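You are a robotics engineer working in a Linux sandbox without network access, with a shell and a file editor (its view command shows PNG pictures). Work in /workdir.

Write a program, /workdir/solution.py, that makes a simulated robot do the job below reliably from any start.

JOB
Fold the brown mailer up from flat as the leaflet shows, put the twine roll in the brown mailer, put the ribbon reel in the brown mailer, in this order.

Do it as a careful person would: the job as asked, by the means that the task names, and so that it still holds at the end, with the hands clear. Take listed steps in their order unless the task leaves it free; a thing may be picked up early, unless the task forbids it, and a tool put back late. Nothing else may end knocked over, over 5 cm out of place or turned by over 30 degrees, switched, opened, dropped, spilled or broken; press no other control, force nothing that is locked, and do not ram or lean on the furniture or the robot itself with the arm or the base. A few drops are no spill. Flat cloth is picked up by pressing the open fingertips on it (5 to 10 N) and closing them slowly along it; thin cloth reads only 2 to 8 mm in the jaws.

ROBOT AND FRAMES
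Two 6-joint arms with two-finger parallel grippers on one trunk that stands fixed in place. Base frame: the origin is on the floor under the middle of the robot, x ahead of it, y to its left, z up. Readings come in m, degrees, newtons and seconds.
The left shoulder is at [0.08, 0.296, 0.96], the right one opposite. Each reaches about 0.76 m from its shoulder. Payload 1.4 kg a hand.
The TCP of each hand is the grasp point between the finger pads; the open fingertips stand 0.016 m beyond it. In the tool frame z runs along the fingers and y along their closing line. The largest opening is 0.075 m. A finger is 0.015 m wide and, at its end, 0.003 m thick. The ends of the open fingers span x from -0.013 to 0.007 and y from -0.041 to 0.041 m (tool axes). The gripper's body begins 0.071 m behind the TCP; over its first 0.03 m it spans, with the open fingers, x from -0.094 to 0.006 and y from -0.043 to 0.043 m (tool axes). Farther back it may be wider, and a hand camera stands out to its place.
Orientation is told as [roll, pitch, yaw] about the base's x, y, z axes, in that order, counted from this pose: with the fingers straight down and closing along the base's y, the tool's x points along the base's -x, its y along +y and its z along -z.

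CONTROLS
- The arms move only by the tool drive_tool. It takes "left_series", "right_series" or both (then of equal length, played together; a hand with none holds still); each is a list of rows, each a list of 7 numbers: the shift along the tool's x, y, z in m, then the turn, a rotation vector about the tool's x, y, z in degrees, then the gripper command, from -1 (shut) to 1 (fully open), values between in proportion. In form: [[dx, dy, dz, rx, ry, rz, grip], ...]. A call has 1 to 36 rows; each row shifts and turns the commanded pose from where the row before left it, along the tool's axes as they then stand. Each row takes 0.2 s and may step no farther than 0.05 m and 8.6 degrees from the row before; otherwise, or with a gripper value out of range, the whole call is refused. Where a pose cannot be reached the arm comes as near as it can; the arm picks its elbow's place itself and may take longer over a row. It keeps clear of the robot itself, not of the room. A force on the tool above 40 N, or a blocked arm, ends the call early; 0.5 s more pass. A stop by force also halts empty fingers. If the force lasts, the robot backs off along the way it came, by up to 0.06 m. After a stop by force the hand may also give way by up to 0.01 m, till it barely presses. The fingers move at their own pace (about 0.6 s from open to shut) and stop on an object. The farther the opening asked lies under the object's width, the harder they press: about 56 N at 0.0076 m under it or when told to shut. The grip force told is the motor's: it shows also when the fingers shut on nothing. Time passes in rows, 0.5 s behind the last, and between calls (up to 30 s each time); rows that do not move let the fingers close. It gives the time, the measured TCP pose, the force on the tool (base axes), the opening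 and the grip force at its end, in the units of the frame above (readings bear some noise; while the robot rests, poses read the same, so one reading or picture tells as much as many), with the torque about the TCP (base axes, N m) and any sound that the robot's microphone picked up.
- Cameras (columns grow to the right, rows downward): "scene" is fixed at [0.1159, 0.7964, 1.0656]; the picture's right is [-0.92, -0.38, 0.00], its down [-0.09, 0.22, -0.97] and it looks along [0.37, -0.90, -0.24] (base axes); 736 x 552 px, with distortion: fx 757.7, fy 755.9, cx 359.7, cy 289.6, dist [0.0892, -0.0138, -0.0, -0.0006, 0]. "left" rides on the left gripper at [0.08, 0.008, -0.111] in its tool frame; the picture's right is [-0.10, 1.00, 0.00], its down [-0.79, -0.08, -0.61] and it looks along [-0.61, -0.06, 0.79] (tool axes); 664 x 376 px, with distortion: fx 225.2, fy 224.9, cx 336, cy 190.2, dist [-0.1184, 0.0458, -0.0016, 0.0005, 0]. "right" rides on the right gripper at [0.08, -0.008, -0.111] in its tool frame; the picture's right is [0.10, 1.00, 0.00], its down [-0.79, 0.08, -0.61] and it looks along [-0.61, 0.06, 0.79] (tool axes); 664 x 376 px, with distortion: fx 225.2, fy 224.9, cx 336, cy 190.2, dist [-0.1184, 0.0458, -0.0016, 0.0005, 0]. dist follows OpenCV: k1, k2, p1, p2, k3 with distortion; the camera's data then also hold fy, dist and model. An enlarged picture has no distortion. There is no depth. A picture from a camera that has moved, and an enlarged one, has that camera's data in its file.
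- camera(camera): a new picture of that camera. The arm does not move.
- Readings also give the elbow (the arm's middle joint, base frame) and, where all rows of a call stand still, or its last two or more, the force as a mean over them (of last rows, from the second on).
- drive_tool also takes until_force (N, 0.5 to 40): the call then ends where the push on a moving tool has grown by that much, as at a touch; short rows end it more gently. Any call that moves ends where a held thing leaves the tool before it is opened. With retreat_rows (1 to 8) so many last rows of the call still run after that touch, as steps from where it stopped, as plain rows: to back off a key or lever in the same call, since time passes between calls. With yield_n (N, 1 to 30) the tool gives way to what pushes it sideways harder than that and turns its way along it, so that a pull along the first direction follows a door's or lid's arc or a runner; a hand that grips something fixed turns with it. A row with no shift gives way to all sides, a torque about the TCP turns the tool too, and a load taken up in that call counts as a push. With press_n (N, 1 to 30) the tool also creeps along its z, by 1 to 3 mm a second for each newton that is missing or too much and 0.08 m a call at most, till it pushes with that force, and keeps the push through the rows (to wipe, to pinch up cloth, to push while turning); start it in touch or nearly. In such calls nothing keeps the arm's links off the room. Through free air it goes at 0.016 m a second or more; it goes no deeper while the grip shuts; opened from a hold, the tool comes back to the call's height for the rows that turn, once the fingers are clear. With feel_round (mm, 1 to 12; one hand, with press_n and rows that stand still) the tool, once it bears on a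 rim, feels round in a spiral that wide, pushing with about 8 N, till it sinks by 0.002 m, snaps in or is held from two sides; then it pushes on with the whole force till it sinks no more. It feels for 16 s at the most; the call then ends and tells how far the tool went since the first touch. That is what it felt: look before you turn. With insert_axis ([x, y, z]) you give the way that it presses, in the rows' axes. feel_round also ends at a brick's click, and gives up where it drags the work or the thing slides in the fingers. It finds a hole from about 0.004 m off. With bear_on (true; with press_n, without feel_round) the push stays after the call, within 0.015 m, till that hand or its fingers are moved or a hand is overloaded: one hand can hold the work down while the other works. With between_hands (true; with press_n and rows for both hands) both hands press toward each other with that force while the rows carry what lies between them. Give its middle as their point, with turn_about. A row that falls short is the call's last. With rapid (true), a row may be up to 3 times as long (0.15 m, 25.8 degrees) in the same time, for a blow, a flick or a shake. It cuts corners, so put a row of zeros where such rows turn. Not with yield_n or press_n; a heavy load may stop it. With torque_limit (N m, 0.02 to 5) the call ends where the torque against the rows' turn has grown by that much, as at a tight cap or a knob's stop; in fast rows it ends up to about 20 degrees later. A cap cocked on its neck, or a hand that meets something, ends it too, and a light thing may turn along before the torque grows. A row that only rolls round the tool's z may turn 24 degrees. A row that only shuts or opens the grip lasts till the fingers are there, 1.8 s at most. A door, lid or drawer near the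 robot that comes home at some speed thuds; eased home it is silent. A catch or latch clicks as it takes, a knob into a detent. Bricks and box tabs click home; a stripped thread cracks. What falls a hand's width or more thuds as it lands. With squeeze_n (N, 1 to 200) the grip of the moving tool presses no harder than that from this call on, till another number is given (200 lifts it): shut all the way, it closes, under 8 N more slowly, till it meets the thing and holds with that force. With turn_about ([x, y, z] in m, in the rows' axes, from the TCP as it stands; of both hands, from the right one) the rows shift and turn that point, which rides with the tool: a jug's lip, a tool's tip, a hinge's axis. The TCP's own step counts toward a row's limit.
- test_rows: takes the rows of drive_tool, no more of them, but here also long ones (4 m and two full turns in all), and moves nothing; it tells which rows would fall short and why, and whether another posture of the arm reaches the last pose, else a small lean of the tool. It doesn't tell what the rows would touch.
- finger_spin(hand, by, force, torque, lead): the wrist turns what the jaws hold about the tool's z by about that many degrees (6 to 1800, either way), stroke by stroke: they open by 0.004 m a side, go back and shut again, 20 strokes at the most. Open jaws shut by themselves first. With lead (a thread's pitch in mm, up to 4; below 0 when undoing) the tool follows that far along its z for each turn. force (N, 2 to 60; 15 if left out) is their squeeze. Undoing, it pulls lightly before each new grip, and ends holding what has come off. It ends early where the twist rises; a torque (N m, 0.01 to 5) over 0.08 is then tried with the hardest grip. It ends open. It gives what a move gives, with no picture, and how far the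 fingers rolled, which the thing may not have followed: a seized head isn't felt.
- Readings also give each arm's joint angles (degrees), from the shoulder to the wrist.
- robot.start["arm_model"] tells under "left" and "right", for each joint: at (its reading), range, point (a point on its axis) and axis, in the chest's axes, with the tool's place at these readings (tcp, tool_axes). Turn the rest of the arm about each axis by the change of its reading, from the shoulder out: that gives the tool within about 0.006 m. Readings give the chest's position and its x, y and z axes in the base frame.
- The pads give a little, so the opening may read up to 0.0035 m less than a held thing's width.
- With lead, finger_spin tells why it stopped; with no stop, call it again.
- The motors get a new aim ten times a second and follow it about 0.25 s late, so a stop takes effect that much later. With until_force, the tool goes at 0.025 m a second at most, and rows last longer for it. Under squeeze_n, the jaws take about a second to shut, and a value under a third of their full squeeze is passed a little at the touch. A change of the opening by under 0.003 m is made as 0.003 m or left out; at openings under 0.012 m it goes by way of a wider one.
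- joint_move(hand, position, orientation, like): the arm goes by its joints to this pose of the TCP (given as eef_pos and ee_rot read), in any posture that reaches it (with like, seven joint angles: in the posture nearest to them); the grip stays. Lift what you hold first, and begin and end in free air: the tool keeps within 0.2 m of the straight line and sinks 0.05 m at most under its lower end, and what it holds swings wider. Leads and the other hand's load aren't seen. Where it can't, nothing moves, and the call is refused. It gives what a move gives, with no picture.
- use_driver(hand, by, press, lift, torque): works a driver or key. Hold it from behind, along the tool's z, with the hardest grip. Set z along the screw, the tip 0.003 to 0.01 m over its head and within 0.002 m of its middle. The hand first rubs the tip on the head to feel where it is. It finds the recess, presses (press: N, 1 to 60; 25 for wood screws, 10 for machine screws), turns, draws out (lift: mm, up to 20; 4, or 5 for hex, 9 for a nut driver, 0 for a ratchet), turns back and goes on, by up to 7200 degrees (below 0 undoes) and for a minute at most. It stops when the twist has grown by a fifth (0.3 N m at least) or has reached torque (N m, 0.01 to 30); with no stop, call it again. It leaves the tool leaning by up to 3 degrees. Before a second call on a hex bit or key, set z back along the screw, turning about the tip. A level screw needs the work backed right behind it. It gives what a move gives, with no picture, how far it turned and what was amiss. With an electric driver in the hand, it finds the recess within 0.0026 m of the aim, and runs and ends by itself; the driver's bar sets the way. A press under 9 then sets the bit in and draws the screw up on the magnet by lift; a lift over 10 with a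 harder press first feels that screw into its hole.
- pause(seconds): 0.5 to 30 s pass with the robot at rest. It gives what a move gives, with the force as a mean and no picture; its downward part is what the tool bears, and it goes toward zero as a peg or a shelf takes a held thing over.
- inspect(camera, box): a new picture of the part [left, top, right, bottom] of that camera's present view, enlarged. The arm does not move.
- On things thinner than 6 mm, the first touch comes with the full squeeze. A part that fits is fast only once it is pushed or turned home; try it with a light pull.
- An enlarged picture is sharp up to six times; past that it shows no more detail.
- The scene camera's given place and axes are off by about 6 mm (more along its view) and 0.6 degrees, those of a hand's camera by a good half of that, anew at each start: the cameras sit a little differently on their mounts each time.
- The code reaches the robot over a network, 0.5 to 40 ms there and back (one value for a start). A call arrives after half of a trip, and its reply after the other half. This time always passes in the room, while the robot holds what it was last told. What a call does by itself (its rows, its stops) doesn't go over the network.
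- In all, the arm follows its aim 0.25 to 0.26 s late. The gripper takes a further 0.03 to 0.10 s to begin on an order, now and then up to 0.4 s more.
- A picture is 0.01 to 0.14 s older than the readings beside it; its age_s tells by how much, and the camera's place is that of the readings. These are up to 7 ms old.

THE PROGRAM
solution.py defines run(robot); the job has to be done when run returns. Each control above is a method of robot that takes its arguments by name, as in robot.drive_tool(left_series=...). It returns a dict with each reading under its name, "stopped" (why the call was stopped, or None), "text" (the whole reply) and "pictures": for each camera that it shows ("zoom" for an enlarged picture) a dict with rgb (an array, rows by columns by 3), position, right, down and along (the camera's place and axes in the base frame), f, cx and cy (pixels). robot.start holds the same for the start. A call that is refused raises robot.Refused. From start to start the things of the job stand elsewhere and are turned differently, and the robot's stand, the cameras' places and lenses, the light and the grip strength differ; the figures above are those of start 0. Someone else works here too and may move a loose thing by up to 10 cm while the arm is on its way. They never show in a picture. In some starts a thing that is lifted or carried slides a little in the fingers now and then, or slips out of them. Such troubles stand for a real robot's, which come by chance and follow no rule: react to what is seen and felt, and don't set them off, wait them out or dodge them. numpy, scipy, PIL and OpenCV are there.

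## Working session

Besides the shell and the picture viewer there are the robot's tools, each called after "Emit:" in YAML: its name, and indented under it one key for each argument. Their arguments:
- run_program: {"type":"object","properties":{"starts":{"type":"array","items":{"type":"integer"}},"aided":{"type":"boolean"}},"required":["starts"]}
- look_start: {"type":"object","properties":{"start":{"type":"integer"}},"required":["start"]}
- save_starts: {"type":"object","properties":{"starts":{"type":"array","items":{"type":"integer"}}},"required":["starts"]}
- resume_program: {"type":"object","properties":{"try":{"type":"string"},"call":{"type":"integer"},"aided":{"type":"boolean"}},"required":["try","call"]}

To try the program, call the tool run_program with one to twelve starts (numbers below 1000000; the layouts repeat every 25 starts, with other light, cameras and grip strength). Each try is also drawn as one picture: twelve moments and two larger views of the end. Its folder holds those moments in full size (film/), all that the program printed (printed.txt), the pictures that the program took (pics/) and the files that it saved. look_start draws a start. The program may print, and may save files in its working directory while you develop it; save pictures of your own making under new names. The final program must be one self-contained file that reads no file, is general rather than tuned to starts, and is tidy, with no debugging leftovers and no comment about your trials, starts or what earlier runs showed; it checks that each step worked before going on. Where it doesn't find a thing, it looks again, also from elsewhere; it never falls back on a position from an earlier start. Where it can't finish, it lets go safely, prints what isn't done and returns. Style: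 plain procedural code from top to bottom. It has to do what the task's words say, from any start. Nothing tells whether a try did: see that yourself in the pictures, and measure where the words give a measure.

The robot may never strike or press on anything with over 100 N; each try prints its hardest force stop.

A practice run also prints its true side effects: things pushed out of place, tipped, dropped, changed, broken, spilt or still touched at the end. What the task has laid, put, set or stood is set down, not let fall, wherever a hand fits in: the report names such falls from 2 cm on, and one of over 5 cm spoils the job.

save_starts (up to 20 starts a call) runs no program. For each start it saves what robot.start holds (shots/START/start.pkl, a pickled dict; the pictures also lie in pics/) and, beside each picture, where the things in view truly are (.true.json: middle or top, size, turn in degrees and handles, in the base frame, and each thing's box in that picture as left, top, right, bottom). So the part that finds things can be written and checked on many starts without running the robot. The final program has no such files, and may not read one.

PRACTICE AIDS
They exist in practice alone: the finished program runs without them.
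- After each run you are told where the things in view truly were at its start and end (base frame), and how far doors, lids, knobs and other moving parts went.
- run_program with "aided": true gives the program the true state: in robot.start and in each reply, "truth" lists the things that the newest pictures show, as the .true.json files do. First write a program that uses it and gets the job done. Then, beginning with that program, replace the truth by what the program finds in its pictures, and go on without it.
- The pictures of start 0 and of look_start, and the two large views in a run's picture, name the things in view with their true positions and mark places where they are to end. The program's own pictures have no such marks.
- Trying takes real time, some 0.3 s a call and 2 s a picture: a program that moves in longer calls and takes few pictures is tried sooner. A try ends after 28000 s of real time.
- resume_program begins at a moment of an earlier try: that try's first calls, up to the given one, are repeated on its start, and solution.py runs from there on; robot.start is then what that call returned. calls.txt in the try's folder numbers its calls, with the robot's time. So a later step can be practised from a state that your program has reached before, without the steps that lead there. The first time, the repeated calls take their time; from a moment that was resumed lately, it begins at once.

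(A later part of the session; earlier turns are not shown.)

```bash
cd /workdir && ls && wc -l src/*.py && cat src/a_core.py
```

```text
dev
mk.sh
pics
runs
shots
solution.py
src
start0
tmp
  208 src/a_core.py
  313 src/b_vis.py
  107 src/c_cal.py
  321 src/d_fold.py
   85 src/x_dbg.py
 1034 total
import cv2
import numpy as np
from scipy.optimize import least_squares
from scipy.spatial.transform import Rotation

TABLE = 0.74
HANDS = ('left', 'right')
SIDE = {'left': -1, 'right': 1}
OTHER = {'left': 'right', 'right': 'left'}
DOWN = np.diag([-1., 1., -1.])
JOINTS = [0, 1, 3, 4, 5, 6]
STIFFNESS = np.array([80., 80., 80., 10., 10., 10.])
S = {}


# ---------------------------------------------------------------- geometry

def A(*v):
    return np.array(v, float)


def rot(x=0., y=0., z=0.):
    return cv2.Rodrigues(np.radians(A(x, y, z)))[0]


def rotvec(R):
    return np.degrees(Rotation.from_matrix(R).as_rotvec())


def wrap(a):
    return (a + 180) % 360 - 180


def sin(a):
    return np.sin(np.radians(a))


def cos(a):
    return np.cos(np.radians(a))


def unit(v):
    return v / (np.linalg.norm(v, axis=-1, keepdims=True) + 1e-12)


def flat_pose(x, y, yaw):
    return rot(z=yaw), A(x, y, TABLE)


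def yaw_of(X):
    return np.degrees(np.arctan2(X[0][1, 0], X[0][0, 0]))


def stance(az=0., tilt=0., lean=0., flip=False):
    """Tool axes: closing along the y of a frame turned by az, fingers tilted toward that y,
    wrist leaning to the camera's side, which is that frame's -x (+x if flipped)."""
    return rot(z=az) @ rot(x=tilt) @ rot(z=180 * flip) @ rot(y=-lean) @ DOWN


# ---------------------------------------------------------------- arms

def setup(robot):
    start = robot.start
    S.update(robot=robot, last=start, arm={}, cmd={}, grip={}, offset={}, mount={}, cast={}, unsure=set(HANDS))
    C, c = np.array(start['chest axes']).T, np.array(start['chest position'])
    for h in HANDS:
        m = start['arm_model'][h]
        S['arm'][h] = dict(at=np.array(m['at'])[JOINTS], range=np.array(m['range'])[JOINTS],
                           point=np.array(m['point'])[JOINTS] @ C.T + c,
                           axis=unit(np.array(m['axis'])[JOINTS] @ C.T), p=C @ m['tcp'] + c,
                           R=Rotation.from_matrix(C @ np.array(m['tool_axes']).T).as_matrix())
        S['cmd'][h] = reading(h)
        S['grip'][h] = min(width(h), 75.)
        S['offset'][h], S['mount'][h] = np.zeros(6), np.zeros(6)
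    S['mount']['scene'] = np.zeros(6)


def reading(h):
    turn = Rotation.from_euler('xyz', S['last'][h + '_ee_rot'], degrees=True).as_matrix()
    return np.array(S['last'][h + '_eef_pos']), turn @ DOWN


def joints(h):
    return np.array(S['last'][h + '_joint angles'])[JOINTS]


def width(h):
    return S['last'][h + '_width'] * 1000


def forward(h, q):
    """TCP place and axes, and each joint's point and axis."""
    m = S['arm'][h]
    R, t, points, axes = np.eye(3), np.zeros(3), [], []
    for a, p, d in zip(m['axis'], m['point'], np.radians(q - m['at'])):
        points.append(R @ p + t)
        axes.append(R @ a)
        Q = cv2.Rodrigues(a * d)[0]
        t, R = t + R @ (p - Q @ p), R @ Q
    return R @ m['p'] + t, R @ m['R'], np.array(points), np.array(axes)


def inverse(h, p, R):
    """Joint angles for a pose, and the degrees left to the nearest limit."""
    m, s = S['arm'][h], SIDE[h]
    d = p - m['point'][0]
    q = A(s * np.degrees(np.arctan2(d[1], d[0])), 40, 90, 50, 90, 0)
    D = forward(h, q)[1].T @ R
    q[5] = s * np.degrees(np.arctan2(D[1, 0] - D[0, 1], D[0, 0] + D[1, 1]))
    for _ in range(40):
        P, Q, points, axes = forward(h, q)
        e = np.r_[p - P, 0.2 * cv2.Rodrigues(R @ Q.T)[0].ravel()]
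        if np.linalg.norm(e) < 1e-4:
            break
        J = np.vstack([np.cross(axes, P - points).T, 0.2 * axes.T])
        step = np.degrees(J.T @ np.linalg.solve(J @ J.T + 1e-4 * np.eye(6), e))
        q += step * min(1, 25 / np.abs(step).max())
    q = wrap(q)
    margin = min(np.minimum(q - m['range'][:, 0], m['range'][:, 1] - q).min(), q[2] - 30)
    return q, margin if np.linalg.norm(e) < 1e-3 else -99


def shifted(h, q, pose, dq):
    """The pose, reached at joint angles q, after they have changed by dq."""
    (p0, R0), (p1, R1) = forward(h, q)[:2], forward(h, q + dq)[:2]
    return pose[0] + p1 - p0, R1 @ R0.T @ pose[1]


def true_pose(h):
    return shifted(h, joints(h), reading(h), S['offset'][h])


def command(h, p, R, push=None, at=None):
    """What to order so that the TCP truly stands at (p, R) while pushing with a force at a point."""
    q = inverse(h, p, R)[0]
    dq = -S['offset'][h]
    if push is not None:
        points, axes = forward(h, q)[2:]
        dq = dq + np.degrees(np.cross(axes, at - points) @ push / STIFFNESS)
    return shifted(h, q, (p, R), dq)


def rows_for(h, way, step, turn):
    (p, R), rows = S['cmd'][h], []
    for q, Q, opening in way:
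        if opening is not None:
            S['grip'][h] = opening
        spin = rotvec(R.T @ Q)
        n = int(max(1, np.ceil(np.linalg.norm(q - p) / step - 1e-6), np.ceil(np.linalg.norm(spin) / turn)))
        for _ in range(n):
            rows.append([float(x) for x in (*(R.T @ (q - p) / n), *(spin / n), S['grip'][h] / 37.5 - 1)])
            R = R @ rot(*(spin / n))
        p, R = q, Q
    S['cmd'][h] = p, R
    return rows


def drive(ways, step=0.03, turn=8, still=0, **options):
    """Run the hands through their waypoints (place, axes, opening in mm). False if cut short."""
    series = {h: rows_for(h, way, step, turn) for h, way in ways.items()}
    n = max(len(rows) for rows in series.values()) + still
    for h, rows in series.items():
        rows += [[0, 0, 0, 0, 0, 0, float(S['grip'][h] / 37.5 - 1)]] * (n - len(rows))
    for i in range(0, n, 36):
        reply = S['robot'].drive_tool(**{h + '_series': rows[i:i + 36] for h, rows in series.items()}, **options)
        S['last'] = reply
        if reply['stopped'] or 'short by' in reply['text']:
            print('CUT', str(reply['stopped'])[:70], [l[:200] for l in reply['text'].split('\n') if 'short' in l])  # DEV
            for h in HANDS if reply['stopped'] else series:
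                S['cmd'][h] = reading(h)
                S['unsure'].add(h)
            return False
    return True


def go(h, *way, **options):
    return drive({h: way}, **options)


def set_grip(h, opening, **options):
    return go(h, (*S['cmd'][h], opening), **options)


def jump(h, p, R):
    """A move by the joints, which also makes the commanded pose known again."""
    angles = Rotation.from_matrix(R @ DOWN).as_euler('xyz', degrees=True)
    try:
        S['last'] = S['robot'].joint_move(hand=h, position=[float(x) for x in p],
                                          orientation=[float(x) for x in angles])
    except S['robot'].Refused as e:
        print('REFUSED', e)  # DEV
        return False
    S['cmd'][h] = np.array(p), R
    S['unsure'].discard(h)
    return True


def swing(h, p, R, opening=None):
    """Waypoints through free air on which the joints turn evenly."""
    p0, R0 = S['cmd'][h]
    q0, q1 = inverse(h, p0, R0)[0], inverse(h, p, R)[0]
    n = int(max(np.abs(q1 - q0).max() / 6, np.linalg.norm(p - p0) / 0.035)) + 1
    way = [(p0 + (p - p0) * k / n, forward(h, q0 + (q1 - q0) * k / n)[1], opening) for k in range(1, n)]
    return way + [(p, R, opening)]


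def home(h):
    return A(0.33, -0.33 * SIDE[h], 0.97), DOWN
```

```bash
cd /workdir && cat src/b_vis.py src/c_cal.py
```

```text
# ---------------------------------------------------------------- the blank

THICK = 0.003


def make_blank():
    """Panels in mm: u along the box, v toward the lid. Each has its parent, hinge and outline."""
    ear = [(85, 54.4), (127.6, 54.6), (131.3, 58.5), (131.3, 86.5), (106.6, 100.5), (85, 102.2)]
    wing = [(77, 107), (83.9, 108.2), (91.4, 111.7), (99.5, 118.5), (107.6, 128.1), (120.1, 148.7),
            (120, 180.8), (77, 196.6)]
    outer = [(88.2, -51.5), (94, -52.7), (141.3, -52.7), (141.3, 52.7), (94, 52.7), (88.2, 51.5)]
    top = [(141.3, -48.8), (148.2, -48.4), (148.2, 48.4), (141.3, 48.8)]
    inner = [(148.2, -48.4), (197.8, -45.6), (197.8, -10), (200.6, -8), (200.6, 8), (197.8, 10),
             (197.8, 45.6), (148.2, 48.4)]

    def both(half):
        return half + [(-u, v) for u, v in half[::-1] if u]

    parts = {
        'base': (None, (0, 0), (1, 0), both([(88.2, -51.5), (88.2, 51.5)])),
        'front': ('base', (0, -51.5), (-1, 0),
                  both([(0, -93.2), (5.5, -94.6), (9.6, -98.6), (10.9, -104), (85, -104), (85, -51.5)])),
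        'back': ('base', (0, 51.5), (1, 0), both([(84.8, 51.5), (84.8, 104.5)])),
        'lid': ('back', (0, 104.5), (1, 0), both([(77, 104.5), (77, 204.5)])),
        'tuck': ('lid', (0, 204.5), (1, 0),
                 both([(72, 204.5), (72, 228), (70.6, 236.1), (65.8, 243.4), (58.6, 248), (50.6, 249.7)]))}
    for h, s in SIDE.items():
        for name, parent, hinge, shape in (
                ('front ear', 'front', 85, [(u, -v) for u, v in ear]), ('back ear', 'back', 85, ear),
                ('wing', 'lid', 77, wing), ('outer', 'base', 88.2, outer),
                ('top', h + ' outer', 141.3, top), ('inner', h + ' top', 148.2, inner)):
            parts[h + ' ' + name] = parent, (s * hinge, 0), (0, -s), [(s * u, v) for u, v in shape]
    blank = {}
    for name, (parent, point, axis, shape) in parts.items():
        shape = np.array(shape, float)
        if cv2.contourArea(shape.astype(np.float32), True) < 0:
            shape = shape[::-1]
        loops = [shape]
        if name == 'base':
            loops += [A([-1, 1], [1, 1], [1, -1], [-1, -1]) * [2.35, 10.85] + [u, 0] for u in (-81.2, 81.2)]
        loops = [np.c_[loop / 1000, np.full(len(loop), THICK / 2)] for loop in loops]
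        points, tangents = [], []
        for loop in loops:
            for a, b in zip(loop, np.roll(loop, -1, 0)):
                n = max(1, round(np.linalg.norm(b - a) / 0.004))
                points += [a + (b - a) * (i + 0.5) / n for i in range(n)]
                tangents += [unit(b - a)] * n
        blank[name] = dict(parent=parent, point=A(*point, THICK * 500) / 1000, axis=A(*axis, 0), loops=loops,
                           points=np.array(points), tangents=np.array(tangents),
                           chain=blank[parent]['chain'] + [name] if parent else [])
    return blank


BLANK = make_blank()


def panels(X, folds):
    """The pose of every panel, from the base's pose and the folds in degrees."""
    T = {'base': X}
    for name, p in BLANK.items():
        if p['parent']:
            R, t = T[p['parent']]
            Q = rot(*(p['axis'] * folds.get(name, 0.)))
            T[name] = R @ Q, t + R @ (p['point'] - Q @ p['point'])
    return T


# ---------------------------------------------------------------- pictures

def camera_pose(pic):
    return np.stack([pic['right'], pic['down'], pic['along']], 1), np.array(pic['position'])


def corrected(pic, offset, mount):
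    """Where the camera of a picture stood, given the arm's joint offsets and the mount's error."""
    R, t = pic['told']
    if pic['camera'] in HANDS:
        q, (p, Q), _ = pic['arms'][pic['camera']]
        p1, Q1 = shifted(pic['camera'], q, (p, Q), offset)
        R, t = Q1 @ Q.T @ R, p1 + Q1 @ Q.T @ (t - p)
    return R @ rot(*mount[3:]), t + R @ mount[:3] / 1000


def place_camera(pic):
    R, pic['position'] = corrected(pic, S['offset'].get(pic['camera']), S['mount'][pic['camera']])
    pic['right'], pic['down'], pic['along'] = R.T
    return pic


def project(pic, P):
    P = np.atleast_2d(P) - pic['position']
    z = P @ pic['along']
    x, y = P @ pic['right'] / z, P @ pic['down'] / z
    k1, k2, p1, p2 = pic.get('dist', np.zeros(5))[:4]
    r2 = x * x + y * y
    g = 1 + k1 * r2 + k2 * r2 * r2
    x, y = x * g + 2 * p1 * x * y + p2 * (r2 + 2 * x * x), y * g + p1 * (r2 + 2 * y * y) + 2 * p2 * x * y
    return np.stack([pic['f'] * x + pic['cx'], pic.get('fy', pic['f']) * y + pic['cy']], 1)


def in_view(pic, P, margin=0):
    d = np.atleast_2d(P) - pic['position']
    z, q, size = d @ pic['along'], project(pic, P), A(*pic['rgb'].shape[1::-1])
    return ((z > 0.02) & (np.linalg.norm(d, axis=1) < 2.4 * z)
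            & np.all((q > margin) & (q < size - 1 - margin), 1))


def sample(image, q):
    q = np.asarray(q, np.float32)
    grid = q.reshape(q.shape[0], -1, 2)
    return cv2.remap(image, grid[..., 0], grid[..., 1], cv2.INTER_LINEAR,
                     borderMode=cv2.BORDER_REPLICATE).reshape(q.shape[:-1])


def pixels(pic, P):
    """Fixed-point pixels for drawing; what lies beside or behind the camera goes far out of the picture."""
    d = P - pic['position']
    z = d @ pic['along']
    ahead = np.linalg.norm(d - z[:, None] * pic['along'], axis=1) / 2.3 + 1e-3
    return np.round(project(pic, P + np.maximum(ahead - z, 0)[:, None] * pic['along']) * 8).astype(np.int32)


def hand_parts(opening):
    """The hand as convex lumps, in the tool's axes."""
    def block(xs, ys, zs):
        return [(x, y, z) for x in xs for y in ys for z in zs]

    parts = [block((-96, 8), (-48, 48), (-60, -84)), block((-78, -10), (-34, 34), (-84, -200)),
             block((-20, 90), (-6, 6), (-112, -128))]
    for s in (-1, 1):
        levels = [block(xs, (s * opening / 2, s * (opening / 2 + thick)), (z,)) for xs, thick, z in (
            ((-10, 1), 3, 16), ((-33, 4), 14, -15), ((-50, 5), 20, -26), ((-92, 7), 30, -41), ((-92, 7), 30, -60))]
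        parts += [a + b for a, b in zip(levels, levels[1:])]
    return [np.array(part, float) / 1000 for part in parts]


def robot_mask(pic):
    """Where the robot may hide the table."""
    mask = np.zeros(pic['rgb'].shape[:2], np.uint8)
    cube = A(*[(x, y, z) for x in (-1, 1) for y in (-1, 1) for z in (-1, 1)])
    for h, (q, pose, opening) in pic['arms'].items():
        p, R = shifted(h, q, pose, S['offset'][h])
        parts = [part @ R.T + p for part in hand_parts(opening)]
        if h == pic['camera']:
            parts = parts[:2] + parts[3:]
        else:
            points = forward(h, q + S['offset'][h])[2]
            parts += [np.r_[a + 0.032 * cube, b + 0.032 * cube] for a, b in zip(points[1:], points[2:])]
            parts.append((A(0.09, 0, -0.12) + 0.018 * cube) @ R.T + p)
        for part in parts:
            if ((part - pic['position']) @ pic['along']).max() > 0.01:
                cv2.fillConvexPoly(mask, cv2.convexHull(pixels(pic, part)), 1, shift=3)
    spare = int(min(pic['f'] * (0.03 if pic['camera'] in HANDS else 0.006), 30))
    return cv2.dilate(mask, np.ones((2 * spare + 1,) * 2)).astype(np.float32)


def read_colours(pic):
    image = cv2.GaussianBlur(pic['rgb'].astype(np.float32), (0, 0), 0.8)
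    L, cast = np.log(image + 3), np.float32(S['cast'].get(pic['camera'], (0, 0)))
    pic['red'], pic['yellow'] = L[..., 0] - L[..., 1] - cast[0], L[..., 1] - L[..., 2] - cast[1]
    pic['light'] = image.mean(2)
    pic['warm'] = pic['red'] + pic['yellow']
    pic['card'] = np.clip((pic['warm'] + 0.02) / 0.38, 0, 1) * np.clip((0.45 - pic['red']) / 0.18, 0, 1)


def develop(pic, camera):
    pic = {k: np.array(v) if isinstance(v, list) else v for k, v in pic.items()}
    pic.update(camera=camera, told=camera_pose(pic), arms={h: (joints(h), reading(h), width(h)) for h in HANDS})
    place_camera(pic)
    read_colours(pic)
    pic['robot'] = robot_mask(pic)
    return pic


def wait(seconds):
    S['last'] = S['robot'].pause(seconds=seconds)


def look(camera):
    """A picture, taken once the camera's arm has come to rest."""
    for _ in range(4 if camera in HANDS else 0):
        before = reading(camera)[0]
        wait(0.5)
        if np.linalg.norm(reading(camera)[0] - before) < 0.0005:
            break
    reply = S['robot'].camera(camera=camera)
    S['truth'] = reply.get('truth')  # DEV
    return develop(reply['pictures'][camera], camera)


# ---------------------------------------------------------------- fitting the mailer to pictures

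def silhouette(pic, T):
    mask = np.zeros(pic['rgb'].shape[:2], np.uint8)
    for name, (R, t) in T.items():
        loops = [(a[:, None] + (np.roll(a, -1, 0) - a)[:, None] * np.arange(4)[:, None] / 4).reshape(-1, 3)
                 for a in BLANK[name]['loops']]
        for face in (-THICK / 2, THICK / 2):
            cv2.fillPoly(mask, [pixels(pic, (a + A(0, 0, face)) @ R.T + t) for a in loops], 1, shift=3)
    return mask.astype(np.float32)


def find_edges(pic, T, reach):
    """Points of the model's outline, with the card's edge found near each, its normal and its panel."""
    P = np.vstack([BLANK[n]['points'] @ R.T + t for n, (R, t) in T.items()])
    along = np.vstack([BLANK[n]['tangents'] @ R.T for n, (R, t) in T.items()])
    face = np.vstack([np.tile(R[:, 2], (len(BLANK[n]['points']), 1)) for n, (R, t) in T.items()])
    names = np.concatenate([[n] * len(BLANK[n]['points']) for n in T])
    outward = unit(np.cross(along, P - pic['position']))
    outward *= np.sign(np.sum(outward * np.cross(along, face), 1))[:, None]
    P = P + face * np.sign(np.sum(outward * face, 1))[:, None] * THICK / 2
    ok = in_view(pic, P, 4)
    q = np.where(ok[:, None], project(pic, P), 0)
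    t = unit(project(pic, P + 1e-4 * along) - q)
    n = project(pic, P + 1e-4 * outward) - q
    n = unit(n - t * np.sum(n * t, 1)[:, None])
    mask = silhouette(pic, T)
    ok &= (sample(mask, q + 2.5 * n) < 0.3) & (sample(mask, q + 4 * n) < 0.3) & (sample(mask, q - 2 * n) > 0.5)
    P, q, n, t, names = P[ok], q[ok], n[ok], t[ok], names[ok]
    if not len(P):
        return P, q, n, names, names
    due = names[sample(pic['robot'], q) < 0.5]
    k = 8
    s = np.arange(-reach - k / 2, reach + k / 2 + 0.1, 0.5)
    line = q[:, None] + s[:, None] * n[:, None]
    profile = sum(sample(pic['card'], line + j * t[:, None]) for j in (-1.5, 0, 1.5)) / 3
    total, i = np.cumsum(np.c_[np.zeros(len(P)), profile], 1), np.arange(k, len(s) - k)
    drop = ((total[:, i] - total[:, i - k]) - (total[:, i + k + 1] - total[:, i + 1])) / k
    drop[:, :] *= sample(pic['robot'], line[:, i]) < 0.5
    best = i[np.argmax(drop * (1 - 0.3 * (s[i] / reach) ** 2), 1)]
    window = profile[np.arange(len(P))[:, None], best[:, None] + np.arange(-k, k + 1)]
    high, low = window[:, :3].mean(1), window[:, -3:].mean(1)
    part = np.clip((window - low[:, None]) / np.maximum(high - low, 0.05)[:, None], 0, 1)
    edge = q + (s[best] + 0.5 * (part.sum(1) - k - 0.5))[:, None] * n
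    ok = (drop[np.arange(len(P)), best - k] > 0.35) & (high > 0.55)
    ok &= np.all((edge > 4) & (edge < A(*mask.shape[::-1]) - 5), 1)
    return P[ok], edge[ok], n[ok], names[ok], due


def fit(pics, X, folds, loose, spread, reaches=(24, 24, 16, 10, 6, 4, 3, 3)):
    """Fit the pose and the loose folds ({name: degrees of doubt}) to the card's outline.
    spread is the doubt about the pose: three shifts in mm and three turns in degrees."""
    folds, names = dict(folds), list(loose)
    prior = np.r_[A(*spread[:3]) / 1000, np.radians([*spread[3:], *loose.values()])] ** -2.
    moved = np.zeros(len(prior))
    for reach in reaches:
        T, rows, gaps, found, due = panels(X, folds), [], [], [], []
        for pic in pics:
            scale = max(1, pic['f'] / 400)
            P, edge, n, panel, wanted = find_edges(pic, T, int(np.ceil(reach * scale ** (1 if reach > 4 else 0.5))))
            q = project(pic, P)
            G = np.stack([np.sum((project(pic, P + 1e-5 * d) - q) * n, 1) / 1e-5 for d in np.eye(3)], 1)
            J = np.c_[G, np.cross(P - X[1], G), np.zeros((len(P), len(names)))]
            for j, name in enumerate(names):
                R, t = T[name]
                arm = np.cross(R @ BLANK[name]['axis'], P - R @ BLANK[name]['point'] - t)
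                J[:, 6 + j] = np.sum(arm * G, 1) * np.isin(panel, [c for c in BLANK if name in BLANK[c]['chain']])
            rows.append(J / scale)
            gaps.append(np.sum((edge - q) * n, 1) / scale)
            found.append(panel)
            due.append(wanted)
        J, gap, noise, d = np.vstack(rows), np.concatenate(gaps), max(0.6, reach / 6), np.zeros(len(prior))
        for k in range(8):
            w = (1 + ((gap - J @ d) / (noise * (3 if k < 2 else 1))) ** 2) ** (-1. if k < 5 else -2.) / (3 * noise) ** 2
            H = J.T @ (J * w[:, None]) + np.diag(prior)
            d = np.linalg.solve(H, J.T @ (w * gap) - moved * prior)
        moved += d
        X = rot(*np.degrees(d[3:6])) @ X[0], X[1] + d[:3]
        for j, name in enumerate(names):
            folds[name] = folds.get(name, 0.) + np.degrees(d[6 + j])
    found, due, cov = np.concatenate(found)[np.abs(gap - J @ d) < 1.5], np.concatenate(due), np.linalg.inv(H)
    return dict(X=X, folds=folds, cov=cov, hits=len(found), share=len(found) / max(len(due), 1),
                doubt={name: np.degrees(cov[6 + j, 6 + j] ** 0.5) for j, name in enumerate(names)},
                found={name: int(np.sum(found == name)) for name in BLANK},
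                due={name: int(np.sum(due == name)) for name in BLANK})


CELL = 0.004
GRID = np.stack(np.meshgrid(np.arange(0.1, 0.9, CELL), np.arange(-0.6, 0.7, CELL), indexing='ij'), 2)


def from_above(pic, layer, height):
    """A layer of the picture as it lies on a level plane, and which cells are in plain view."""
    P = np.c_[GRID.reshape(-1, 2), np.full(GRID[..., 0].size, TABLE + height)]
    q = project(pic, P).reshape(GRID.shape)
    return sample(layer, q), in_view(pic, P, 2).reshape(GRID.shape[:2]) & (sample(pic['robot'], q) < 0.5)


def search_flat(pic, yaws):
    """Likely poses of the flat blank anywhere on the table, the best first."""
    card, seen = from_above(pic, 2 * pic['card'] - 1, THICK)
    card, found = np.pad(np.where(seen, card, 0).astype(np.float32), 70), []
    for yaw in yaws:
        shape = np.zeros((141, 141), np.uint8)
        for p in BLANK.values():
            corners = (p['loops'][0] @ rot(z=yaw).T)[:, 1::-1] / CELL + 70
            cv2.fillPoly(shape, [np.round(corners * 8).astype(np.int32)], 1, shift=3)
        pattern = 2 * shape.astype(np.float32) - cv2.dilate(shape, np.ones((11, 11)))
        score = cv2.matchTemplate(card, pattern, cv2.TM_CCORR)
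        cell = np.unravel_index(np.argmax(score), score.shape)
        found.append((score[cell], yaw, cell))
    found.sort(reverse=True)
    return [flat_pose(*GRID[cell], yaw) for i, (_, yaw, cell) in enumerate(found)
            if all(abs(wrap(yaw - better[1])) > 6 for better in found[:i])][:4]


def learn_cast(pic, T):
    """The camera's colour cast, from the known colour of the card."""
    card = (cv2.erode(silhouette(pic, T), np.ones((9, 9))) > 0) & (pic['robot'] < 0.5)
    if pic['camera'] not in S['cast'] and card.sum() > 2000:
        S['cast'][pic['camera']] = np.median(pic['red'][card]) - 0.16, np.median(pic['yellow'][card]) - 0.27


# ---------------------------------------------------------------- calibration on the flat blank

VIEWS = ((0, 0, 0), (0, -22, 12), (0, 20, 25), (0, 48, 0), (30, 40, 10), (50, 15, 0), (90, -10, 0), (90, -25, 20),
         (80, 0, 25), (45, -10, 20), (0, -5, 28), (-35, 15, 10))
FREE = (20, 20, 20, 5, 5, 5)


def retire(h):
    p, R = S['cmd'][h]
    if p[2] < 0.9:
        go(h, (A(p[0], p[1], min(p[2] + 0.1, 0.92)), R, None), step=0.045)
    if not go(h, *swing(h, *home(h)), step=0.045):
        jump(h, *home(h))


def view_pose(h, target, R, distance=0.26):
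    """A pose with these axes from which the hand's camera sees the target, fingers well above the table."""
    sight = R @ A(-0.35, 0, 0.94)
    p = target - distance * sight - R @ A(0.08, 0, -0.111)
    lowest = min((part @ R.T + p)[:, 2].min() for part in hand_parts(0))
    return p + sight / sight[2] * max(0, TABLE + 0.085 - lowest), R


def sight_flat(pic, near=None):
    """The flat blank's pose as this picture alone tells it."""
    yaws = range(0, 360, 4) if near is None else yaw_of(near) + np.arange(-12, 13, 4)
    for X in search_flat(pic, yaws) + ([] if near is None else [near]):
        F = fit([pic], X, {}, {}, FREE)
        if F['hits'] > 90 and F['share'] > 0.75:
            learn_cast(pic, panels(F['X'], {}))
            return F
    return None


def find_flat():
    """The flat blank's pose to within a few centimetres."""
    for h in (None, 'right', 'left'):
        if h:
            jump(h, *view_pose(h, A(0.48, 0, TABLE), DOWN, 0.33))
        found = [sight_flat(look(c)) for c in ([h] if h else ['scene'])]
        if h:
            retire(h)
        if found[0]:
            return flat_pose(*found[0]['X'][1][:2], yaw_of(found[0]['X']))
    return None


def solve_errors(views, X):
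    """Joint offsets, camera mounts and the blank's pose that best explain all views of it."""
    weights = [np.linalg.inv(np.linalg.cholesky(F['cov'] + play(pic, F))) for pic, F in views]

    def unpack(x):
        return (dict(left=x[0:6], right=x[6:12]), dict(left=x[12:18], right=x[18:24], scene=x[24:30]),
                flat_pose(X[1][0] + x[30] / 1000, X[1][1] + x[31] / 1000, yaw_of(X) + x[32]))

    def misfit(x):
        offset, mount, (R, t) = unpack(x)
        out = []
        for (pic, F), weight in zip(views, weights):
            Rc, tc = corrected(pic, offset.get(pic['camera']), mount[pic['camera']])
            Rp, tp = camera_pose(pic)
            Q = Rp @ Rc.T
            out.append(weight @ np.r_[tp + Q @ (t - tc) - F['X'][1], np.radians(rotvec(Q @ R @ F['X'][0].T))])
        prior = np.r_[[0.7, 0.7, 1.5, 2.5, 2.5, 2.5] * 2, [3.5, 3.5, 5, 0.4, 0.4, 0.4] * 2, 6, 6, 10, 0.7, 0.7, 0.7,
                      50, 50, 10]
        return np.r_[np.concatenate(out), x / prior]

    solution = least_squares(misfit, np.zeros(33), loss='soft_l1', f_scale=2.5)
    S['offset'], S['mount'], S['X'] = unpack(solution.x)
    return np.sqrt(np.mean(solution.fun[:-33].reshape(-1, 6) ** 2, 1))


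def play(pic, F):
    """How much a camera's place wavers from view to view, as a doubt about what it sees."""
    d = F['X'][1] - pic['position']
    lever = np.eye(6)
    lever[:3, 3:] = np.cross(np.eye(3), d).T
    return lever @ np.diag(np.r_[[0.0008] * 3, np.radians([0.12] * 3)] ** 2) @ lever.T


def calibrate():
    X = find_flat()
    if X is None:
        return False
    first = look('scene')
    views = [(first, sight_flat(first, X))]
    target = X[1] + X[0] @ A(0, 0.05, 0)
    target = np.clip(target, [0.42, -0.08, 0], [0.5, 0.08, 1])
    for h in HANDS:
        s = SIDE[h]
        for az, tilt, lean in VIEWS:
            poses = [view_pose(h, target - k * A(0.02, 0.02 * s, 0), stance(s * az, s * tilt, lean)) for k in range(5)]
            poses = [pose for pose in poses if inverse(h, *pose)[1] > 8]
            if poses and go(h, *swing(h, *poses[0], 0), step=0.045):
                pic = look(h)
                views.append((pic, sight_flat(pic, X)))
        retire(h)
    last = look('scene')
    views.append((last, sight_flat(last, X)))
    if views[0][1] and views[-1][1] and np.linalg.norm(views[0][1]['X'][1] - views[-1][1]['X'][1]) > 0.004:
        return False
    views = [view for view in views if view[1]]
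    misfit = solve_errors(views, X)
    print('misfit', misfit, len(views))  # DEV
    return all(sum(pic['camera'] == h and m < 3 for (pic, F), m in zip(views, misfit)) >= 5 for h in HANDS)
```

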